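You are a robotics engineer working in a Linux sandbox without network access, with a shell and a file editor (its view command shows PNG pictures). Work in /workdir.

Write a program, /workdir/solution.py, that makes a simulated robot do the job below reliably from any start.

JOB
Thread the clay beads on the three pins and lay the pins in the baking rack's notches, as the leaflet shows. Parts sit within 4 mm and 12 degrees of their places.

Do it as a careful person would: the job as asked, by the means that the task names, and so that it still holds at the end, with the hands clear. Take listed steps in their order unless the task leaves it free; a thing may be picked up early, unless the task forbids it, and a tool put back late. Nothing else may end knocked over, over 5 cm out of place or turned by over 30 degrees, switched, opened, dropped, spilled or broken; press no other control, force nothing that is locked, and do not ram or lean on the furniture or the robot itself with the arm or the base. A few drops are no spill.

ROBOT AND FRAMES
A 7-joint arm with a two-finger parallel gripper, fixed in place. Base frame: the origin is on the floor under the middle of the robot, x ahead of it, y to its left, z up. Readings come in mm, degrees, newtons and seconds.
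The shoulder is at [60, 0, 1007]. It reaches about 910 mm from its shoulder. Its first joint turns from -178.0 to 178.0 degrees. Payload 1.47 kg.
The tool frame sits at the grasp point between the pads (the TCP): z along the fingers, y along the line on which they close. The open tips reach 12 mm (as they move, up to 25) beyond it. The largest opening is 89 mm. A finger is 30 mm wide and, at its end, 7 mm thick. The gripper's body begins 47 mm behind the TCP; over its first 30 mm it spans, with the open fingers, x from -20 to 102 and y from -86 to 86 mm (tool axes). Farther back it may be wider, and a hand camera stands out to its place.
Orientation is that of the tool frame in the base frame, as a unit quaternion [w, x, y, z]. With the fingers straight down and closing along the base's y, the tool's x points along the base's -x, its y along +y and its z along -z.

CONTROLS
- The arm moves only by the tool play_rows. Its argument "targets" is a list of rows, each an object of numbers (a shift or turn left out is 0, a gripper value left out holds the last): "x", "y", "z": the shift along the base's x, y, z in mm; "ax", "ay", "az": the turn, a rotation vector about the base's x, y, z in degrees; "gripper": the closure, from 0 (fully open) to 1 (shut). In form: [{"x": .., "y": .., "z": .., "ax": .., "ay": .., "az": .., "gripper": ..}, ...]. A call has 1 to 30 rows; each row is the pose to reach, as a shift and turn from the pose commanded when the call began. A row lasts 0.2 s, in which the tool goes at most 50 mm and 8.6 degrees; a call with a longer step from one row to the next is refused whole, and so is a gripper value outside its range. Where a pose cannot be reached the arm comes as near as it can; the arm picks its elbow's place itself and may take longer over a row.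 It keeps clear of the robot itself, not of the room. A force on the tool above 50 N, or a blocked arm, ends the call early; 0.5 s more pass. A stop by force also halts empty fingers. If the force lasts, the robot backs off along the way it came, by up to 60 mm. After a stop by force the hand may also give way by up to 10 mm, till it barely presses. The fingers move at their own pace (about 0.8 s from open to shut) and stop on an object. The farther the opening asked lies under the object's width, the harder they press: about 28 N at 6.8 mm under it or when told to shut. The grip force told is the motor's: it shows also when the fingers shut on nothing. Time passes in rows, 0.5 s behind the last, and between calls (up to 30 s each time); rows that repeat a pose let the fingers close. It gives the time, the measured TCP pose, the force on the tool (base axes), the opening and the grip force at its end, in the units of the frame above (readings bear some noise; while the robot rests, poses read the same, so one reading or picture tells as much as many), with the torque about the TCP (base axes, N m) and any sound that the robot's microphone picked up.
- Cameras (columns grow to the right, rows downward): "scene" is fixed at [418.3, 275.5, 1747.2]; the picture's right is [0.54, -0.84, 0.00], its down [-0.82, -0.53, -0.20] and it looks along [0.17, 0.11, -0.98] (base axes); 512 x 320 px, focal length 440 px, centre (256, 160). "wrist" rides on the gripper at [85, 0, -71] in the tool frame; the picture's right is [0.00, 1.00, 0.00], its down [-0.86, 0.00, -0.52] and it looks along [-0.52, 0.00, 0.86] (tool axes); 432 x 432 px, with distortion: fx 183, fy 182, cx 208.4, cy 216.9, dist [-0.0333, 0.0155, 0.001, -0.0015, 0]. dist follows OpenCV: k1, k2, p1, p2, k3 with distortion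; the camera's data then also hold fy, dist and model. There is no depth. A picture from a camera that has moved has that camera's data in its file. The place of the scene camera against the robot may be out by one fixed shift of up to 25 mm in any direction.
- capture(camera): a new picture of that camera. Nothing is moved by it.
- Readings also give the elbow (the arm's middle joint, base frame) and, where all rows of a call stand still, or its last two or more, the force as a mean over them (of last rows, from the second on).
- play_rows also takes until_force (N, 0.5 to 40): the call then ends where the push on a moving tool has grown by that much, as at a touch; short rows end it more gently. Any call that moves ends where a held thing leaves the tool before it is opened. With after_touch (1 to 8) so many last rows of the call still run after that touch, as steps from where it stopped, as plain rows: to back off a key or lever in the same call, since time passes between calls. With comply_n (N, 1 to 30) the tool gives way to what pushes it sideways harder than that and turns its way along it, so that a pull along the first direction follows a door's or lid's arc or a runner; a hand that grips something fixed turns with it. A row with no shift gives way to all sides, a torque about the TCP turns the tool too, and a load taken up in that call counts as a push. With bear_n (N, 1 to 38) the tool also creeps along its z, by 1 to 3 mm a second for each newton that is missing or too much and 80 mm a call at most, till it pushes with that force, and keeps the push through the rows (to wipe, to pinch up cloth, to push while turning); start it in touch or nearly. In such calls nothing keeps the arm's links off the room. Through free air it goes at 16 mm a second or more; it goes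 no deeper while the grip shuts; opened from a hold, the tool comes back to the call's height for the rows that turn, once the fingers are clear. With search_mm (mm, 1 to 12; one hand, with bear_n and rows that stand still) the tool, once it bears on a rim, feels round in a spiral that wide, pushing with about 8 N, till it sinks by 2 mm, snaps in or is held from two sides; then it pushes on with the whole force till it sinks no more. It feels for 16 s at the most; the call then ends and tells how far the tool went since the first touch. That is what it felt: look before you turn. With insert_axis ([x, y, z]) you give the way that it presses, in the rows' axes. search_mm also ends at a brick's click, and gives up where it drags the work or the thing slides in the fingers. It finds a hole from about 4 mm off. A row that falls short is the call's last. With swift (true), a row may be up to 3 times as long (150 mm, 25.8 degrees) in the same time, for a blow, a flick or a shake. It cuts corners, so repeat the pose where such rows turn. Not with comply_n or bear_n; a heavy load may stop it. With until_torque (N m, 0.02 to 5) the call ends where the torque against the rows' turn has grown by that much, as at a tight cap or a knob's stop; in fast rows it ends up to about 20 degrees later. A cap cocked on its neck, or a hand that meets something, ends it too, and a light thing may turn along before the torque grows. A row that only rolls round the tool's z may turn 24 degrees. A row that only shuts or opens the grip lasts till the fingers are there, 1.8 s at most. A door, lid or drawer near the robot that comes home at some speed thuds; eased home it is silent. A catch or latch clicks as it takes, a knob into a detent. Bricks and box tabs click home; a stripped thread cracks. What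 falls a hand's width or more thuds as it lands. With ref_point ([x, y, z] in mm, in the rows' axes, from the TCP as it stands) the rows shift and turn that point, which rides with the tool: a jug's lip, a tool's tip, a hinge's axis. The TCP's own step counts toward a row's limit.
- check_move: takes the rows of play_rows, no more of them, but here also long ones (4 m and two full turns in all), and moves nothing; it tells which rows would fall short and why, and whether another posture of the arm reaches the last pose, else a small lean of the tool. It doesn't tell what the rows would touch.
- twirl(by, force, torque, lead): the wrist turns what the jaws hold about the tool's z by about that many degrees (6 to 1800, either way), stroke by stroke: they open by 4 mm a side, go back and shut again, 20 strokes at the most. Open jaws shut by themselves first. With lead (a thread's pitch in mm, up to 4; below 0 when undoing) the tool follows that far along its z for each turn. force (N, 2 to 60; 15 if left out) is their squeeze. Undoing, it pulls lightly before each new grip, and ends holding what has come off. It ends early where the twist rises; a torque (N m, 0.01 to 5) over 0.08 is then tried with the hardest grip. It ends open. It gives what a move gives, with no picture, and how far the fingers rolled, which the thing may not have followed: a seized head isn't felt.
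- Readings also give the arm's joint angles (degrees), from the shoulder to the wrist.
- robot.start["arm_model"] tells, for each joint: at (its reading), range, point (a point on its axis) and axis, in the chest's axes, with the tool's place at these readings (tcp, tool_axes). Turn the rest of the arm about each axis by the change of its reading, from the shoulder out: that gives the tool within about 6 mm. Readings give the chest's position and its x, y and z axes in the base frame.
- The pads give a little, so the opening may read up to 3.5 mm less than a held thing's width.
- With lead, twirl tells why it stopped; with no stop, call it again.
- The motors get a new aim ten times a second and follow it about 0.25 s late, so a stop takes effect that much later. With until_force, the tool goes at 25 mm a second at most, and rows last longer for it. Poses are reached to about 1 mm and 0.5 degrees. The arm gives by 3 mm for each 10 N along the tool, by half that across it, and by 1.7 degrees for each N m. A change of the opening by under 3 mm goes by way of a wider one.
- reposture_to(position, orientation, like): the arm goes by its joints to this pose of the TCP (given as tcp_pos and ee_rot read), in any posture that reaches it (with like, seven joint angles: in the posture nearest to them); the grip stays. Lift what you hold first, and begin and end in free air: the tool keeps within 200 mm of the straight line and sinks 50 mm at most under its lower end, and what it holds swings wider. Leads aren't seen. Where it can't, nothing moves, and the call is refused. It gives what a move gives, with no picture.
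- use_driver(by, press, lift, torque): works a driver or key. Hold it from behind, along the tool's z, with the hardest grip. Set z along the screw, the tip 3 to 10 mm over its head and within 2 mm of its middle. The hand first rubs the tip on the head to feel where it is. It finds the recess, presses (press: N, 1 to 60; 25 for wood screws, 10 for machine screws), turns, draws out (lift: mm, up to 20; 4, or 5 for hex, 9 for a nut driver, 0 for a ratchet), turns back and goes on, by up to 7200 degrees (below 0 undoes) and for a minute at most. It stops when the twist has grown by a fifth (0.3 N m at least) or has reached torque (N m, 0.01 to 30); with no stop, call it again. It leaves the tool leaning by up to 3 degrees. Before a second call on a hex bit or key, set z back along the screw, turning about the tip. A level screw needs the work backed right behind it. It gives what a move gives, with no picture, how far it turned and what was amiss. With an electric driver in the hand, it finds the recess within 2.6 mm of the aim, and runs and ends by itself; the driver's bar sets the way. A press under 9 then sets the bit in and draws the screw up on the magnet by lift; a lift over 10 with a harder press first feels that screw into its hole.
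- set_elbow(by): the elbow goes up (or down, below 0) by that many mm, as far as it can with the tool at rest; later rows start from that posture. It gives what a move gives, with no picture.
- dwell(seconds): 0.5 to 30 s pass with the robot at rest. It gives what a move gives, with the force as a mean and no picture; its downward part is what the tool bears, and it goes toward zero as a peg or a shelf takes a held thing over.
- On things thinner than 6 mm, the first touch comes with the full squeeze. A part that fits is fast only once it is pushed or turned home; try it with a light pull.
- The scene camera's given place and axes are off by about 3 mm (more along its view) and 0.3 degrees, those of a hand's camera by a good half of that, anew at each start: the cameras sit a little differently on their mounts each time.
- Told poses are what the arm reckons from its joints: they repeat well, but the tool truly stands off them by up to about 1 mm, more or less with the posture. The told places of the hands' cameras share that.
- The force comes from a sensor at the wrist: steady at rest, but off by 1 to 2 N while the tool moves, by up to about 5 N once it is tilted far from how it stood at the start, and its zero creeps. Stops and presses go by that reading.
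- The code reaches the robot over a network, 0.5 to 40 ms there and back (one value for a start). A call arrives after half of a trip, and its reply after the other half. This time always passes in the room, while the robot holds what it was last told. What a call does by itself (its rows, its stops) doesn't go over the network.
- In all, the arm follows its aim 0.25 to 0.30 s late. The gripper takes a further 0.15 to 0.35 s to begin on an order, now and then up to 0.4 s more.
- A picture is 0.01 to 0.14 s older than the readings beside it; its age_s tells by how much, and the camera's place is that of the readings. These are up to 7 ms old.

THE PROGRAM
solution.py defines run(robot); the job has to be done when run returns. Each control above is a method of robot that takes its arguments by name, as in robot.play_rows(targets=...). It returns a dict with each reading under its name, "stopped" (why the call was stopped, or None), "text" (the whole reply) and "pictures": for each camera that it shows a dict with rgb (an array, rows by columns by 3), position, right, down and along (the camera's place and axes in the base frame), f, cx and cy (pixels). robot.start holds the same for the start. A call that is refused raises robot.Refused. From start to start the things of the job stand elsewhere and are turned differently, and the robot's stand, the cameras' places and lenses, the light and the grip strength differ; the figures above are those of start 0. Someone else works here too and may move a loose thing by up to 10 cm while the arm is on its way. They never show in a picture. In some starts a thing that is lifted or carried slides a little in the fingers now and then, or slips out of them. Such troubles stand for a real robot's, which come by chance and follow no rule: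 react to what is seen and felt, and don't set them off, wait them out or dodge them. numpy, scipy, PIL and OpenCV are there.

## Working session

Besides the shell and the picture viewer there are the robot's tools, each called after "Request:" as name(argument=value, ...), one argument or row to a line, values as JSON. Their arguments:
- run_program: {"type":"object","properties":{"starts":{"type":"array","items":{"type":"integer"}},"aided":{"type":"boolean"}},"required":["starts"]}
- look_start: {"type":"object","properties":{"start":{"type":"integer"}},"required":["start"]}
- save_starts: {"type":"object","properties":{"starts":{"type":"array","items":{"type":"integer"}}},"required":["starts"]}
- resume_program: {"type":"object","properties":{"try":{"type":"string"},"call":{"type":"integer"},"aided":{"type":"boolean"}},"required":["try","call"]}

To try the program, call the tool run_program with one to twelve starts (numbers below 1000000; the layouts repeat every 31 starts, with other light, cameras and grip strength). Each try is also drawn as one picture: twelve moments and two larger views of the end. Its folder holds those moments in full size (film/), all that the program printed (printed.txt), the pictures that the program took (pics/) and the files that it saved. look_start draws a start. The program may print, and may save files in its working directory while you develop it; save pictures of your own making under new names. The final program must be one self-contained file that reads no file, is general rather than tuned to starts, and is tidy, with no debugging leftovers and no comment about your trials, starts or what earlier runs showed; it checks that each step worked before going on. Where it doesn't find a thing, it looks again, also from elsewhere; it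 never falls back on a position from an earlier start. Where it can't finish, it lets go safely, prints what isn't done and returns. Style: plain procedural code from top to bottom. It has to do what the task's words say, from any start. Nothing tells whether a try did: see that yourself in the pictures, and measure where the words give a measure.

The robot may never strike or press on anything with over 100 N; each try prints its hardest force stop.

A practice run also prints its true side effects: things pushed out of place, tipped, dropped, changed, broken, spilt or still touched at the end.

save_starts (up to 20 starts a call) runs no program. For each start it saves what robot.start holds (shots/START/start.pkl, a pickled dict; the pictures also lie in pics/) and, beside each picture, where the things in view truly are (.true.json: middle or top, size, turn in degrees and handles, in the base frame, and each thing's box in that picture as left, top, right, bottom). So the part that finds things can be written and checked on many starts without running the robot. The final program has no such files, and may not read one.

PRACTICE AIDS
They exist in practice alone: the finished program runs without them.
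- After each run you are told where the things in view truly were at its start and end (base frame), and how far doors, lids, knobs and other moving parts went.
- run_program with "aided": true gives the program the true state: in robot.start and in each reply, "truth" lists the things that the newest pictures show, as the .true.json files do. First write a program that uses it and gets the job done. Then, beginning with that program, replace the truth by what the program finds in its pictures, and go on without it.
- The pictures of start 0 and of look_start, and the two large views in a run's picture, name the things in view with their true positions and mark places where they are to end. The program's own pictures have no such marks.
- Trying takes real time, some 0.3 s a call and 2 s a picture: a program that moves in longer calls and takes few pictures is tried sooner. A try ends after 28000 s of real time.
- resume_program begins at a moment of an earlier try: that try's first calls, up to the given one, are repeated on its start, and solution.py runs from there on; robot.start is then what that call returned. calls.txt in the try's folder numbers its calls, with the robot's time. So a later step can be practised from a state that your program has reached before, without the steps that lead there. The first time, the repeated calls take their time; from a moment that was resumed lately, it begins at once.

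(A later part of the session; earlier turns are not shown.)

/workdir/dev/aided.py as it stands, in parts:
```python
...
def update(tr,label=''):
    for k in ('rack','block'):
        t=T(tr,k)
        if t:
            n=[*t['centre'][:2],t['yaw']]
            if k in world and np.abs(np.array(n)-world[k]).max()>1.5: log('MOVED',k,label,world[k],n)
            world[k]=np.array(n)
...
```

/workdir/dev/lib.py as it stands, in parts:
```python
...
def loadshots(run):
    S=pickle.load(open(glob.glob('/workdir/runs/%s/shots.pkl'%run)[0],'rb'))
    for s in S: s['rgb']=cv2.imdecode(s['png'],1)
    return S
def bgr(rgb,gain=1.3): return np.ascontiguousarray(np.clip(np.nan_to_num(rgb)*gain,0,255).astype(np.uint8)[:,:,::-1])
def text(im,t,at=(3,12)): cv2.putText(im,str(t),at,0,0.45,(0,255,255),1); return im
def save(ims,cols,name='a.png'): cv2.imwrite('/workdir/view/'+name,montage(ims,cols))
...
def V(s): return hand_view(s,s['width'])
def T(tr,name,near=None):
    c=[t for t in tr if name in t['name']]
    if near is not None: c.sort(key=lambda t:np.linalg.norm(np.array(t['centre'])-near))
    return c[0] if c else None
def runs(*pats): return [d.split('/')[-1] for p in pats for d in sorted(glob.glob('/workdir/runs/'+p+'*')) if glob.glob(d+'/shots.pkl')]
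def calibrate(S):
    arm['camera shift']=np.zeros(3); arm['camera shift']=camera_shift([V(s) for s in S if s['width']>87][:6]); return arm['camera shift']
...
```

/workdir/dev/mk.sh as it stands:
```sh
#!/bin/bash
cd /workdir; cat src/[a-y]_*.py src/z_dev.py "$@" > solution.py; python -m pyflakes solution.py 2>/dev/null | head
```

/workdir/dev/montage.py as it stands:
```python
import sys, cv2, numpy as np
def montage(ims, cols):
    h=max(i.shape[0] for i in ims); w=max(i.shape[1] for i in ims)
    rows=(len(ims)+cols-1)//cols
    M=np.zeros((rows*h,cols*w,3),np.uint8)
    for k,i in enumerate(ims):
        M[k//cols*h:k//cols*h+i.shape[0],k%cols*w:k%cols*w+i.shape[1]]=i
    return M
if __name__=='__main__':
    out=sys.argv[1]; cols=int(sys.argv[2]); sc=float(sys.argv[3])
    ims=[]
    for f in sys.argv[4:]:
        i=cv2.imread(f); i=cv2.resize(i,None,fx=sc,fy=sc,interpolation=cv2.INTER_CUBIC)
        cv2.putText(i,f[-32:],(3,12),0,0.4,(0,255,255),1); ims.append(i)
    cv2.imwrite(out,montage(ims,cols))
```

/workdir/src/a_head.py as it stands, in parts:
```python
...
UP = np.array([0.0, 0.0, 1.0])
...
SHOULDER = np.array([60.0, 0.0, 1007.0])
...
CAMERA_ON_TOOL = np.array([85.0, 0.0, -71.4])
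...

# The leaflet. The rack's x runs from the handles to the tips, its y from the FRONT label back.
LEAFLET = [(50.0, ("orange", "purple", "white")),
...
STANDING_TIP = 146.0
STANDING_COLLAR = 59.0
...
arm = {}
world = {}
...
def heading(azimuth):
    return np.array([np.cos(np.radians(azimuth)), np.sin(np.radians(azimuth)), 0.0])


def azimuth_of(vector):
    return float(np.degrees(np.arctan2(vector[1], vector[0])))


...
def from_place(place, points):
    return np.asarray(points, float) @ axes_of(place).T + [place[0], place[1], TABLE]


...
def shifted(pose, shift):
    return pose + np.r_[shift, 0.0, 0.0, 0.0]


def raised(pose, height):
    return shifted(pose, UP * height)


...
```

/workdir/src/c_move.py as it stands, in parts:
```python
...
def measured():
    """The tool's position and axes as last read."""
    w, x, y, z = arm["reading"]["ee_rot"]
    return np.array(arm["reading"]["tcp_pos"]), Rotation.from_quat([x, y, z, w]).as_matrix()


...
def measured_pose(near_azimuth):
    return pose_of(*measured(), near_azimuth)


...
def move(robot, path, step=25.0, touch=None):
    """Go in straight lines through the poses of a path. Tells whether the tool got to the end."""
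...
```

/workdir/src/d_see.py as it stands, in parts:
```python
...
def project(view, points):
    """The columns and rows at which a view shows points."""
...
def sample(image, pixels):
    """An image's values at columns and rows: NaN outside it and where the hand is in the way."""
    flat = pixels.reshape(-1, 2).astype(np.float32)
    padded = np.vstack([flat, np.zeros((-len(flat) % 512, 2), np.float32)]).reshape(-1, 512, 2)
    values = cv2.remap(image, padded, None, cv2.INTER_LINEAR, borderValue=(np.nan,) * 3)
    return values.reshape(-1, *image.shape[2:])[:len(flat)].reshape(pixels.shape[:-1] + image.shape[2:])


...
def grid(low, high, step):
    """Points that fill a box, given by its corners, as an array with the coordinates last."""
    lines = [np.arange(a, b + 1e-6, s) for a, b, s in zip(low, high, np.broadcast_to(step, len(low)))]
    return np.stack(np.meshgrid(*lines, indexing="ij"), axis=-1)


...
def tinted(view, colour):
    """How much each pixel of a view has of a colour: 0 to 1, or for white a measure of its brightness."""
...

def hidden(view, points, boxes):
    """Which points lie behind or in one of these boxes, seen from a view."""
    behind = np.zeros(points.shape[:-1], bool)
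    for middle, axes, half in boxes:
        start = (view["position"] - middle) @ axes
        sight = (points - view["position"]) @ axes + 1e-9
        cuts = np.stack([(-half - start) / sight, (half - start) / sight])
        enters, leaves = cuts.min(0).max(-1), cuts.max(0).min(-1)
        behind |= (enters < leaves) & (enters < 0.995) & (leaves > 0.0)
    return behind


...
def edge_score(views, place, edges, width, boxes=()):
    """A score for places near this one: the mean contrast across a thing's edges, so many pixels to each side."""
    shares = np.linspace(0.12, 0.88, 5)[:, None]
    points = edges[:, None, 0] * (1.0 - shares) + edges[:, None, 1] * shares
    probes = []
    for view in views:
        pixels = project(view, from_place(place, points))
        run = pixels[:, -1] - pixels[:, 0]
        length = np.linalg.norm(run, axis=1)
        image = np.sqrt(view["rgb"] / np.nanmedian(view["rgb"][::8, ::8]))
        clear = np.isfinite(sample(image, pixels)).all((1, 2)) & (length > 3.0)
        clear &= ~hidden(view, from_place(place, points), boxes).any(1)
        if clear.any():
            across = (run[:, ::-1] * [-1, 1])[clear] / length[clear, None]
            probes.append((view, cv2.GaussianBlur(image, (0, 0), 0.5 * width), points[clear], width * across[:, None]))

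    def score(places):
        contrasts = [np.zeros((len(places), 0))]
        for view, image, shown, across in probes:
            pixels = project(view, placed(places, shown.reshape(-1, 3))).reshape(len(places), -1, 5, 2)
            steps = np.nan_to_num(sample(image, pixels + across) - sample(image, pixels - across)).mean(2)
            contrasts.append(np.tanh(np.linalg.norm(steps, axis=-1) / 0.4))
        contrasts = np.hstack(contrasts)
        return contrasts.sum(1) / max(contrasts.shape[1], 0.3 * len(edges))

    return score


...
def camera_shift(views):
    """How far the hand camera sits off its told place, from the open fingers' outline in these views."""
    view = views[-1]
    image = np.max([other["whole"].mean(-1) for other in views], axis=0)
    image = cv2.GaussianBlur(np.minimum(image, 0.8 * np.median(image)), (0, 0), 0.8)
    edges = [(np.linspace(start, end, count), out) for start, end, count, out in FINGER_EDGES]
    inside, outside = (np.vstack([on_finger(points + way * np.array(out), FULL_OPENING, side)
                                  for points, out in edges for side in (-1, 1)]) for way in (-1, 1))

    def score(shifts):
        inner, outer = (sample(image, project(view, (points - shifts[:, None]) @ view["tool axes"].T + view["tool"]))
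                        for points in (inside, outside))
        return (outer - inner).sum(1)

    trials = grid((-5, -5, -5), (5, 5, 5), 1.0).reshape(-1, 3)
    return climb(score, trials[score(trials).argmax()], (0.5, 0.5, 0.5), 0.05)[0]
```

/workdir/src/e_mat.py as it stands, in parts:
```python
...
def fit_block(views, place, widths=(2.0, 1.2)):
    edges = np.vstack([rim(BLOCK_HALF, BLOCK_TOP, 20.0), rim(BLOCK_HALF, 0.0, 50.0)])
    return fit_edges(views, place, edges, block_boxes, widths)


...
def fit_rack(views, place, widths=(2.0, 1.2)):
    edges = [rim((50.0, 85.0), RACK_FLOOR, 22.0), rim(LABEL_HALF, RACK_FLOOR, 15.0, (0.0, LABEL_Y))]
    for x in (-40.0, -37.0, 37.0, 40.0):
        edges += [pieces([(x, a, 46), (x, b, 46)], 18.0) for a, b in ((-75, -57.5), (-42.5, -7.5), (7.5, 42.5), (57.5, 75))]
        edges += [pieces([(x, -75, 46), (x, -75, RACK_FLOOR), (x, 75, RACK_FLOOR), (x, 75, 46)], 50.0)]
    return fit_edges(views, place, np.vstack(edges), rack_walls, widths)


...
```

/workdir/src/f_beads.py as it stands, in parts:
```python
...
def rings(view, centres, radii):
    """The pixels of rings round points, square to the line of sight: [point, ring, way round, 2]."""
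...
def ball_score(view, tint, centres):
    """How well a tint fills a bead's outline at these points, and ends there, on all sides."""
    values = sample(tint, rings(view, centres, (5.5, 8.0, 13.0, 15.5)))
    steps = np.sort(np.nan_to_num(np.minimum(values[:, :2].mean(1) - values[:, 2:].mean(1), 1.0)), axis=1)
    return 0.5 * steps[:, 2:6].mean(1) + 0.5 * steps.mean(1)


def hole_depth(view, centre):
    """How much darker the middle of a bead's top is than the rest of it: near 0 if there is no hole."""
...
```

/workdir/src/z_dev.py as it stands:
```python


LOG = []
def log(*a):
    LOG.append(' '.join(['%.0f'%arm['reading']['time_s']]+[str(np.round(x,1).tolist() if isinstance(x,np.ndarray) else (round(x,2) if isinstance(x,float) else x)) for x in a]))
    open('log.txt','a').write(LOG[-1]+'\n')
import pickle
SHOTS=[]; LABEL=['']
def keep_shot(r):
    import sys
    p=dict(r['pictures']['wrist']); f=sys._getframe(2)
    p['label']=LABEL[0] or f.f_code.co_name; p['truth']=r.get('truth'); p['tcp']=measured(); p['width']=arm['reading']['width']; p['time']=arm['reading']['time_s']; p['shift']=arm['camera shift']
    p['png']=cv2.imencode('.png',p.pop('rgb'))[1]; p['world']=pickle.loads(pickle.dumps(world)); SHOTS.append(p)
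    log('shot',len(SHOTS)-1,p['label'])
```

View /workdir/view/a.png

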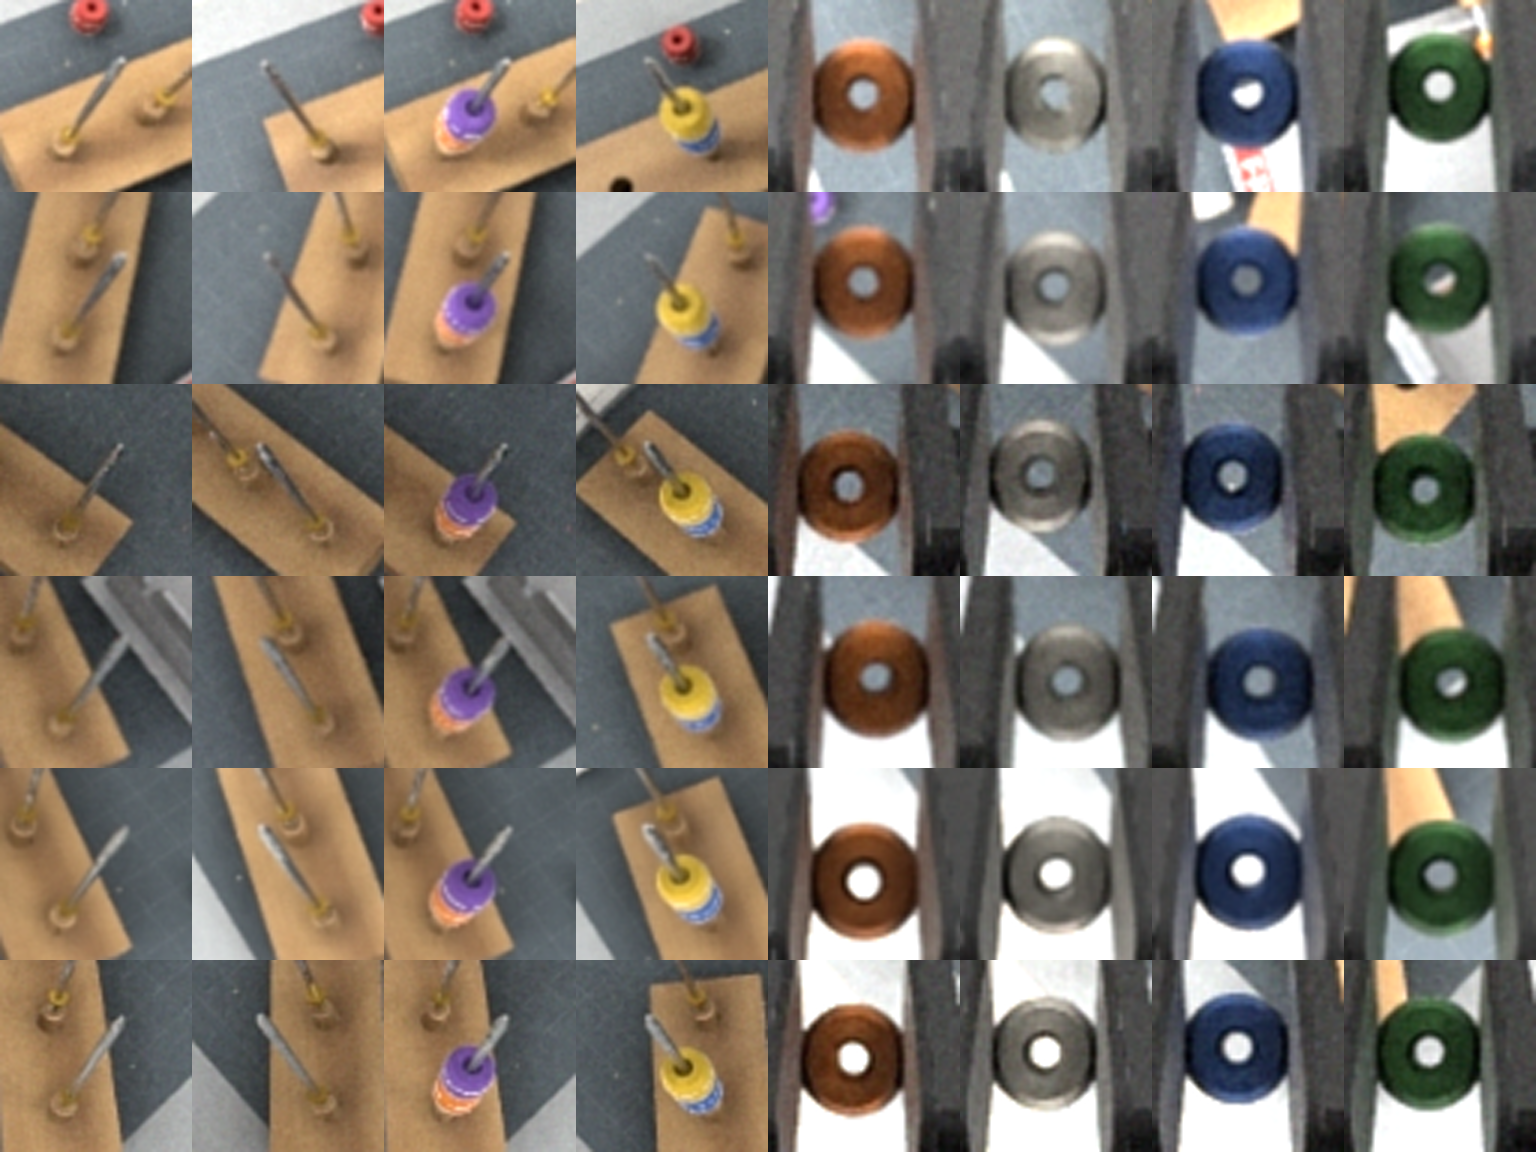

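```bash
cd /workdir && python - <<'E'
s=open('src/a_head.py').read()
a=s.index('FINGER_EDGES'); b=s.index('# The leaflet.')
s=s[:a]+'''FINGER_EDGES = [((15, 2, -2), (15, 5, -2), 10, (0, 0, 1.0)), ((10, 0.85, -2), (-12, 0.85, -2), 10, (0, -0.8, 0)),
                ((-15, 0.85, -4), (-15, 0.85, -30), 10, (0, -0.8, 0)), ((13, 9.5, -18), (13, 9.5, -35), 10, (0, 0.6, 0))]

'''+s[b:]
open('src/a_head.py','w').write(s)
s=open('src/d_see.py').read()
s=s.replace('''        image = np.sqrt(view["rgb"] / np.nanmedian(view["rgb"][::8, ::8]))
''','''        image = softened(view["rgb"], 0.5 * width)
''').replace('probes.append((view, cv2.GaussianBlur(image, (0, 0), 0.5 * width), points','probes.append((view, image, points')
s=s.replace('''def hidden(view''','''def softened(rgb, blur):
    """A picture for judging contrasts: smoothed, with its dark parts lifted, and 1 at its middle brightness."""
    return cv2.GaussianBlur(np.sqrt(rgb / np.nanmedian(rgb[::8, ::8])), (0, 0), blur)


def hidden(view''')
open('src/d_see.py','w').write(s)
E
cat >> src/f_beads.py <<'E'


def held_bead(view, hold):
    """Where the held bead's middle is in the tool frame, near hold, and how clearly its hole shows."""
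    image = softened(view["whole"], 0.6)
    sight = (hold - CAMERA_ON_TOOL) / np.linalg.norm(hold - CAMERA_ON_TOOL)
    ways = np.array([np.cross(sight, [0.0, 1.0, 0.0]), [0.0, 1.0, 0.0]])

    def score(shifts):
        centres = (hold + shifts @ ways) @ view["tool axes"].T + view["tool"]
        values = sample(image, rings(view, centres, (1.7, 3.9, 9.0, 11.5)))
        hole = np.tanh(np.linalg.norm(values[:, 0] - values[:, 1], axis=-1) / 0.25)
        outline = np.tanh(np.linalg.norm(values[:, 2] - values[:, 3], axis=-1) / 0.25)
        return np.sort(hole, axis=1)[:, :12].mean(1) + 0.7 * outline[:, [2, 3, 4, 5, 6, 10, 11, 12, 13, 14]].mean(1)

    shifts = grid((-9, -2.4), (9, 2.4), 0.3).reshape(-1, 2)
    scores = score(shifts)
    return hold + middle_of_top(shifts, scores, 1.5) @ ways, scores.max()


def middle_of_top(points, scores, radius):
    """The weighted middle of the points round the one that scores best."""
    near = np.linalg.norm(points - points[scores.argmax()], axis=1) < radius
    weights = np.maximum(scores[near] - (0.75 * scores.max() + 0.25 * np.median(scores)), 0.0) + 1e-9
    return weights @ points[near] / weights.sum()


def wire_tip(views, hole, lowest):
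    """The tip of the pin that stands in a hole, from its wire above a height, and how clearly that shows."""
    foot = from_place(world["block"], [0.0, hole, 0.0])
    heights = np.linspace(lowest, STANDING_TIP - 3.0, 24)
    shifts = grid((-7, -7, 0), (7, 7, 0), 0.25).reshape(-1, 3)
    wires = foot + heights[:, None] * UP + shifts[:, None] * (heights[:, None] / STANDING_TIP)
    scores, clearness = -0.004 * (shifts ** 2).sum(1), []
    for view in views:
        across = 3.3 * heading(azimuth_of(foot - view["position"]) + 90.0)
        image = softened(view["rgb"], 0.5)
        left, middle, right = (sample(image, project(view, wires + way * across)) for way in (-1, 0, 1))
        steps = [np.linalg.norm(np.nan_to_num(middle - side).reshape(len(shifts), 8, 3, 3).mean(2), axis=-1)
                 for side in (left, right)]
        ridge = np.tanh(np.minimum(*steps) / 0.25).mean(1)
        scores = scores + ridge
        clearness.append(ridge)
    clear = min(ridge[scores.argmax()] - np.median(ridge) for ridge in clearness)
    return foot + STANDING_TIP * UP + middle_of_top(shifts, scores, 2.0), clear
E
cat > dev/e5.py <<'E'
exec(open('/workdir/dev/lib.py').read())
np.set_printoptions(precision=2)
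hold=np.array([8/2**.5-15,0,25-8/2**.5])
for r in runs(*sys.argv[1:]):
    S=loadshots(r); d=calibrate(S).copy(); E=[]
    for i in range(len(S)-1):
        if S[i]['label'].startswith('side') and S[i+1]['label'].startswith('side'):
            W=[V(S[i]),V(S[i+1])]; world.update(S[i+1]['world']); v=W[1]
            hole=min(world['standing'],key=lambda y:np.linalg.norm(from_place(world['block'],[0,y,0])[:2]-SHOULDER[:2]))
            world['block'],q=fit_block(W,world['block']); b=from_place(world['block'],[0,hole,146])
            tip,c=wire_tip(W,hole,max(95,STANDING_COLLAR+20*len(world['standing'][hole])+8))
            tt=np.array(T(S[i+1]['truth'],'baking pin',b-68*UP)['centre'])+68*UP
            H=[held_bead(w,hold) for w in W]; t=T(S[i+1]['truth'],'clay bead',v['tool']); 
            hb=v['tool']+v['tool axes']@H[1][0]-t['centre']
            E.append(np.r_[(b-tt)[:2],(tip-tt)[:2],hb[:2],(b-tt-hb)[:2],(tip-tt-hb)[:2],q,c,H[1][1],np.linalg.norm(H[0][0]-H[1][0]),np.linalg.norm(tip-b)])
    if not E: continue
    E=np.array(E); n=lambda k:np.linalg.norm(E[:,k:k+2],axis=1)
    print(r,len(E),d,*['%s %.1f/%.1f'%(a,n(k).mean(),n(k).max()) for a,k in(('block',0),('wire',2),('held',4),('block-held',6),('wire-held',8))],'minq',E[:,10:13].min(0),'max',E[:,13:].max(0))
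E
python dev/e5.py 008 011_start0 013
```

```text
008_start0 9 [-1.22  0.31 -1.72] block 1.4/1.5 wire 1.2/1.9 held 1.0/2.7 block-held 1.1/2.1 wire-held 1.7/2.4 minq [0.37 0.38 0.82] max [0.31 2.55]
008_start2 9 [ 0.75 -0.12 -2.22] block 0.8/1.1 wire 1.0/1.5 held 0.8/1.1 block-held 1.6/2.1 wire-held 1.0/2.1 minq [0.42 0.13 1.17] max [0.44 1.83]
008_start6 9 [ 1.03  0.   -2.66] block 0.7/1.3 wire 1.4/5.1 held 0.6/1.1 block-held 0.9/1.6 wire-held 1.7/4.8 minq [0.4  0.06 0.75] max [0.76 5.11]
008_start9 9 [-1.75  1.75 -1.  ] block 0.5/0.9 wire 1.4/2.1 held 0.9/1.2 block-held 1.0/1.6 wire-held 1.6/2.6 minq [0.49 0.27 1.13] max [0.68 2.07]
011_start0 9 [-1.19  0.31 -1.69] block 1.4/2.1 wire 1.4/2.4 held 0.8/1.5 block-held 1.4/2.3 wire-held 1.6/2.3 minq [0.45 0.25 1.07] max [0.4  2.22]
013_start12 9 [ 0.78  2.62 -3.03] block 1.4/2.0 wire 1.3/1.8 held 0.7/1.1 block-held 1.3/2.4 wire-held 1.2/2.4 minq [0.47 0.15 0.89] max [0.33 1.92]
013_start19 9 [-0.5  -2.16  2.06] block 0.4/0.9 wire 0.7/1.3 held 0.5/0.9 block-held 0.7/0.9 wire-held 0.7/1.3 minq [0.41 0.14 1.39] max [0.41 1.24]
013_start22 9 [ 0.53 -1.34 -2.75] block 0.3/0.5 wire 0.8/1.4 held 0.6/1.0 block-held 0.6/1.0 wire-held 1.0/1.6 minq [0.39 0.12 1.29] max [0.15 1.53]
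013_start23 8 [-2.59 -0.22  3.41] block 0.4/0.7 wire 1.0/1.6 held 0.6/0.9 block-held 0.7/1.0 wire-held 1.1/2.1 minq [0.46 0.17 1.34] max [1.17 1.15]
013_start29 9 [-1.09  1.91 -0.78] block 0.9/2.1 wire 1.2/2.2 held 0.7/1.4 block-held 1.0/2.6 wire-held 1.4/3.0 minq [0.46 0.16 0.97] max [1.05 1.76]
013_start4 6 [-2.5  -0.59 -0.16] block 2.9/3.3 wire 1.7/2.0 held 2.3/2.5 block-held 0.8/1.4 wire-held 0.7/1.1 minq [0.35 0.25 1.33] max [0.3 1.6]
```

```bash
cd /workdir && cat >> dev/e5.py <<'E'
    ALL=globals().setdefault('ALL',[]); ALL.append(E)
E=np.vstack(ALL)
for w in (0,.3,.4,.5,.6,1):
    ww=w*(E[:,11:12]>0.1); e=np.linalg.norm(E[:,6:8]*(1-ww)+E[:,8:10]*ww,axis=1); print('W',w,np.percentile(e,[50,90,97,100]))
E
python dev/e5.py 008 011_start0 013 | grep ^W; grep -n -m3 -A3 "shot 8 side\|shot 9 above" runs/013_start22/log.txt | cut -c1-170; grep -n capture runs/013_start22/calls.txt | sed -n 8,11p
cat > dev/t12.py <<'E'
def run(robot):
    arm['reading']=robot.start; arm['pose']=measured_pose(0.); arm['camera shift']=np.zeros(3)
    def tr():
        t=robot.capture(camera='wrist')['truth']; p,R=measured()
        b=min([x for x in t if 'clay bead' in x['name']],key=lambda x:np.linalg.norm(x['centre']-p)); n=min([x for x in t if 'baking pin' in x['name']],key=lambda x:np.linalg.norm(x['centre']-p))
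        return b,n
    top=arm['pose'].copy(); b,n=tr(); print(b['centre'],n['centre'],top.round(1))
    for off,az in ((2,90),(2.5,270),(3,0),(3,90),(3,180),(3.5,270),(3.5,0),(4,90),(5,180)):
        b,n=tr(); g=shifted(top,off*heading(top[3]+az)+np.r_[(np.array(n['centre'])-b['centre'])[:2],0])
        move(robot,[g]); ok=move(robot,[raised(g,-32)],step=3,touch=4); b2,n2=tr()
        print(off,az,ok,'down %.1f'%(g[2]-measured()[0][2]),arm['reading']['contact_force'],b2['centre'],b2['tilt'],n2['centre'],n2['tilt'],arm['reading']['width'])
        move(robot,[raised(arm['pose'],g[2]-arm['pose'][2]),top],step=8)
E
dev/mk.sh dev/t12.py
```

```text
W 0 [0.94 1.69 2.11 2.58]
W 0.3 [0.88 1.61 2.05 2.49]
W 0.4 [0.87 1.6  2.08 2.47]
W 0.5 [0.9  1.64 2.14 2.47]
W 0.6 [0.96 1.78 2.2  2.64]
W 1 [1.11 2.23 2.56 3.31]
42:37 shot 8 side orange
43-38 at [566.1, 68.8, 922.3, -32.8, 45.0, 0.0] [0.8, 0.3, 0.2, 0.1, 0.1, 0.1] [20.0, -0.0, -5.0, 135.0, -72.0, 34.0, 108.0] [-0.1, 0.2, 0.3] 19.5 
44:38 shot 9 above orange
45-38 HELD above [-10.3, -0.1, 18.7] 1 [572.0, 66.0, 902.0] 19.5
46-42 at [566.1, 68.8, 834.3, -32.8, 45.0, 0.0] [-0.5, 0.5, -0.2, 0.1, 0.1, 0.1] [20.0, 12.0, -5.0, 134.0, -90.0, 31.0, 128.0] [-0.1, -0.2, 0.4] 19.5 
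47-42 THREAD True -72.05
25:25 35.3 s capture
27:27 36.7 s capture
29:29 38.3 s capture
33:33 45.8 s capture
```

Request:
resume_program(
  try="013_start22",
  call=28,
  aided=true,
)

```text
start 22: the program ran to its end; ended at 74 s after 46 calls; force stops 0; side effects: bead is still touched; picture: runs/015_start22/film.png
truly, at the start (base frame, mm): steel baking rack middle [599.0, -37.0, 763.0], turned 90.0 degrees; baking pin middle [572.0, 65.0, 818.0], turned -90.0 degrees; red clay bead middle [444.0, -96.0, 750.0], turned 115.0 degrees; white clay bead middle [622.0, -381.0, 750.0], turned 70.0 degrees; red clay bead middle [545.0, 126.0, 750.0], turned -131.0 degrees; baking pin middle [622.0, 65.0, 818.0], turned -90.0 degrees; blue clay bead middle [730.0, -342.0, 750.0], turned 133.0 degrees; yellow clay bead middle [634.0, -226.0, 750.0], turned -11.0 degrees; green clay bead middle [631.0, -331.0, 750.0], turned -146.0 degrees; baking pin middle [672.0, 65.0, 818.0], turned -90.0 degrees; orange clay bead middle [540.0, -215.0, 750.0], turned -145.0 degrees; purple clay bead middle [673.0, -224.0, 750.0], turned -91.0 degrees; white clay bead middle [638.0, -268.0, 750.0], turned 117.0 degrees; drilled pin block middle [622.0, 65.0, 754.0], turned -90.0 degrees
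truly, at the end (base frame, mm): steel baking rack middle [599.0, -37.0, 763.0], turned 90.0 degrees; baking pin middle [572.0, 65.0, 818.0], turned -90.0 degrees; red clay bead middle [444.0, -96.0, 750.0], turned 115.0 degrees; white clay bead middle [622.0, -381.0, 750.0], turned 70.0 degrees; baking pin middle [622.0, 65.0, 818.0], turned -90.0 degrees; blue clay bead middle [730.0, -342.0, 750.0], turned 133.0 degrees; yellow clay bead middle [634.0, -226.0, 750.0], turned -11.0 degrees; green clay bead middle [631.0, -331.0, 750.0], turned -146.0 degrees; baking pin middle [672.0, 65.0, 818.0], turned -90.0 degrees; orange clay bead middle [572.0, 65.0, 902.0], turned -143.0 degrees; purple clay bead middle [673.0, -224.0, 750.0], turned -91.0 degrees; white clay bead middle [638.0, -268.0, 750.0], turned 117.0 degrees; drilled pin block middle [622.0, 65.0, 754.0], turned -90.0 degrees; medium red clay log middle [625.0, 258.0, 760.0], turned 40.0 degrees; dark green clay log middle [541.0, 309.0, 760.0], turned -110.0 degrees; curved blue clay log middle [626.0, 336.0, 760.0], turned -165.0 degrees
[572.0, 66.0, 902.0] [572.0, 65.0, 818.0] [ 5.667e+02  6.890e+01  9.227e+02 -3.270e+01  4.510e+01  1.000e-01]
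2 90 True down 32.0 [-0.2, 0.0, 0.3] [572.0, 67.0, 871.0] 1 [572.0, 66.0, 818.0] 1 19.5
2.5 270 False down 6.6 [0.1, 0.0, 1.1] [572.0, 64.0, 896.0] 1 [572.0, 66.0, 818.0] 1 19.5
3 0 True down 32.3 [-0.4, -0.1, -0.2] [574.0, 63.0, 870.0] 1 [573.0, 64.0, 818.0] 1 19.5
3 90 True down 31.6 [-0.2, 0.2, 0.1] [574.0, 66.0, 871.0] 1 [573.0, 65.0, 818.0] 1 19.5
3 180 False down 6.6 [0.3, 0.0, 0.9] [569.0, 67.0, 896.0] 1 [622.0, 65.0, 818.0] 0 19.5
3.5 270 False down 6.6 [0.0, 0.0, 1.3] [571.0, 62.0, 896.0] 2 [572.0, 65.0, 818.0] 0 19.5
3.5 0 False down 6.7 [0.0, -0.2, 0.6] [575.0, 63.0, 896.0] 1 [572.0, 65.0, 818.0] 0 19.5
4 90 False down 6.5 [-0.1, -0.2, 0.9] [575.0, 68.0, 896.0] 1 [572.0, 65.0, 818.0] 0 19.5
5 180 False down 6.5 [0.0, -0.5, 1.4] [568.0, 68.0, 896.0] 1 [622.0, 65.0, 818.0] 0 19.5
```

```bash
cd /workdir
python - <<'E'
exec(open('dev/lib.py').read())
ims=[]
for r in ['008_start6','013_start12','013_start19','013_start22','013_start29']:
    S=loadshots(r); calibrate(S)
    L=[s for s in S if s['label']=='laid']; P=[s for s in S if s['label']=='spread']
    for s in (L[0],L[2],P[2]):
        v=V(s); world.update(s['world']); rack,q=fit_rack([v],world['rack'])
        G=grid((-95,-90,33),(70,75,33),0.6)[:,:,0].transpose(1,0,2)[::-1]
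        ims.append(text(bgr(sample(v['rgb'],project(v,from_place(rack,G))),1.5),'%s %.2f'%(r[4:],q)))
    for s in [s for s in S if s['label']=='pinover'][:2]:
        ims.append(cv2.resize(bgr(s['rgb'][170:354,116:300],1.6),(276,276),interpolation=cv2.INTER_CUBIC))
save(ims,5)
E
```

```text
(no output)
```

View /workdir/view/a.png

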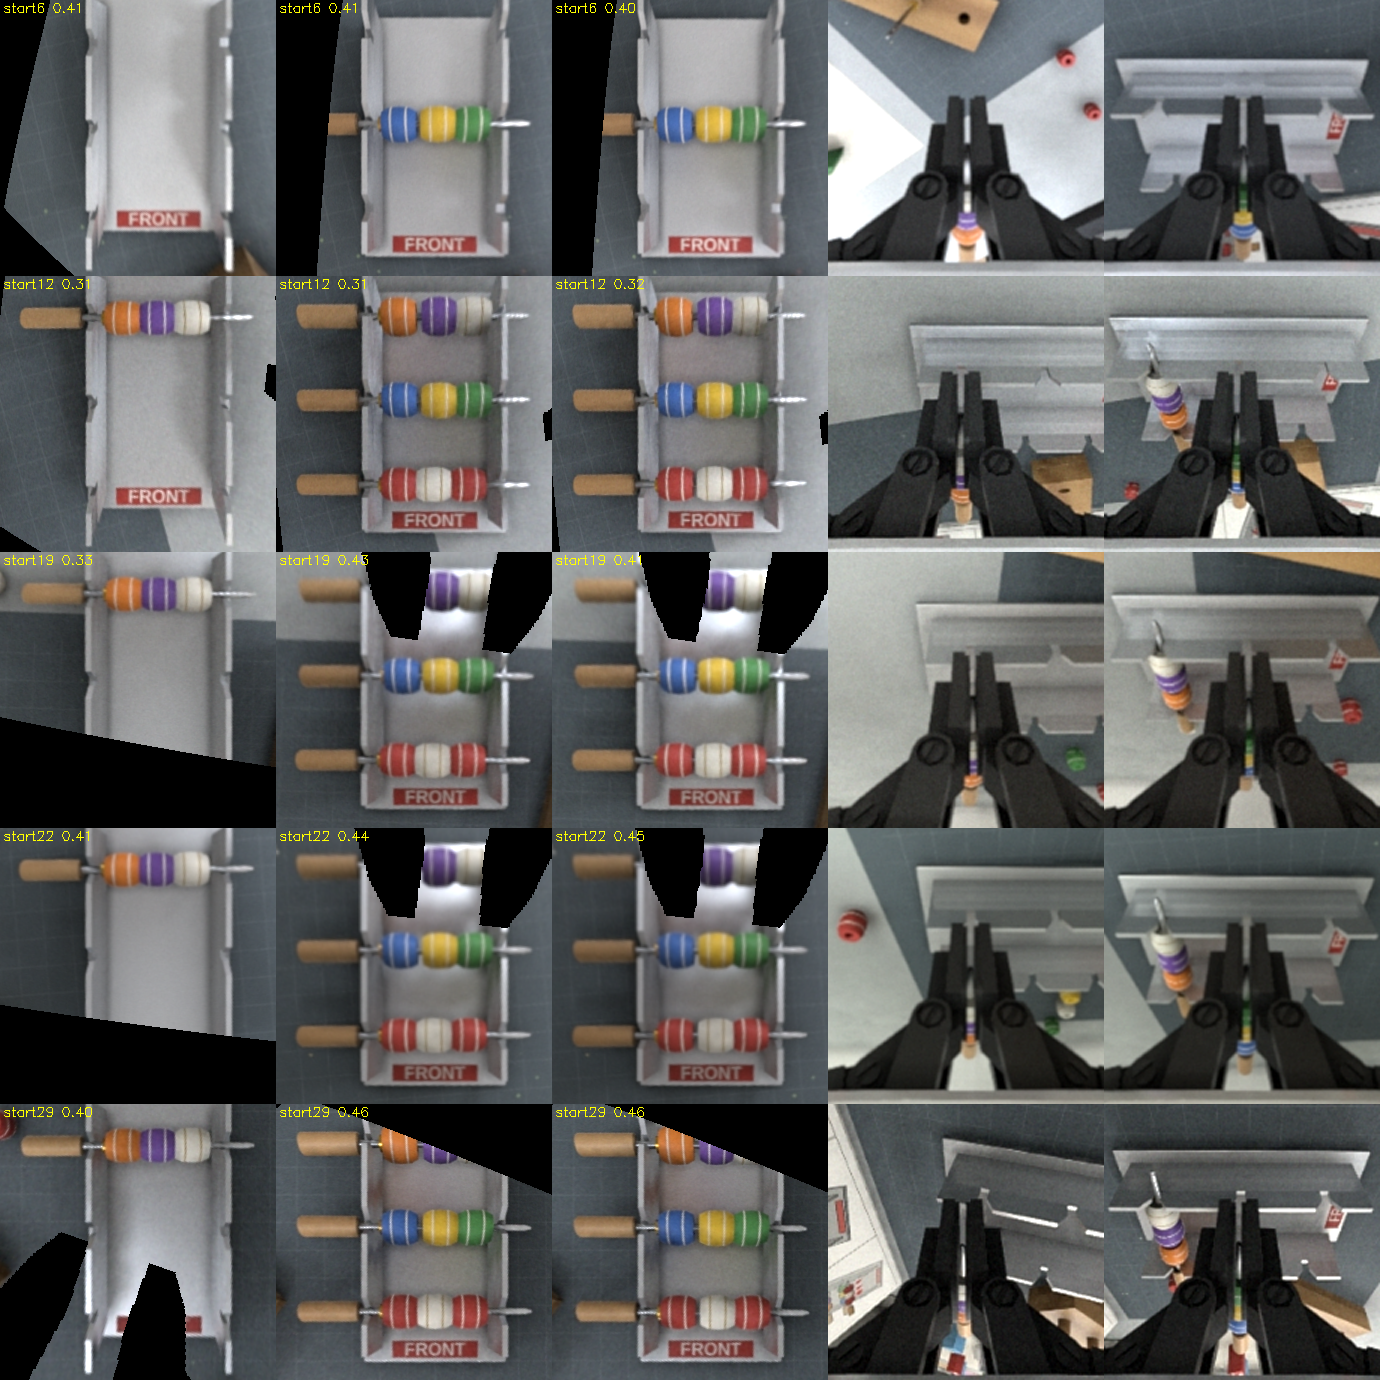

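```bash
cd /workdir && python - <<'E'
exec(open('dev/lib.py').read())
np.set_printoptions(precision=2)
L=[]
for r in runs('008','013'):
    S=loadshots(r); calibrate(S)
    for i,s in enumerate(S):
        if s['label'] not in('survey','hover white'): continue
        v=V(s); world.update(s['world'])
        for t in s['truth']:
            c=np.array([t['centre']])
            if 'white clay bead' in t['name'] and c[0,2]<752 and np.isfinite(sample(v['rgb'],rings(v,c,(13,)))).all():
                w=v['position']-c[0]
                if w[2]/np.linalg.norm(w)<0.72: continue
                g=c+grid((-3,-3,0),(3,3,0),1).reshape(-1,3); sc=ball_score(v,tinted(v,'white'),g).max(); h=hole_depth(v,c[0])[0]
                p=project(v,c[0]); k=183/np.linalg.norm(w)*22
                im=cv2.warpAffine(bgr(v['whole'],1.5),np.array([[64/k,0,64-p[0]*64/k],[0,64/k,64-p[1]*64/k]]),(128,128),flags=cv2.INTER_CUBIC)
                L.append((min(sc,h*1.3),text(im,'%.2f %.2f'%(sc,h))))
L.sort(key=lambda x:x[0]); print(len(L)); save([x[1] for x in L[:20]],10)
E
```

```text
68
```

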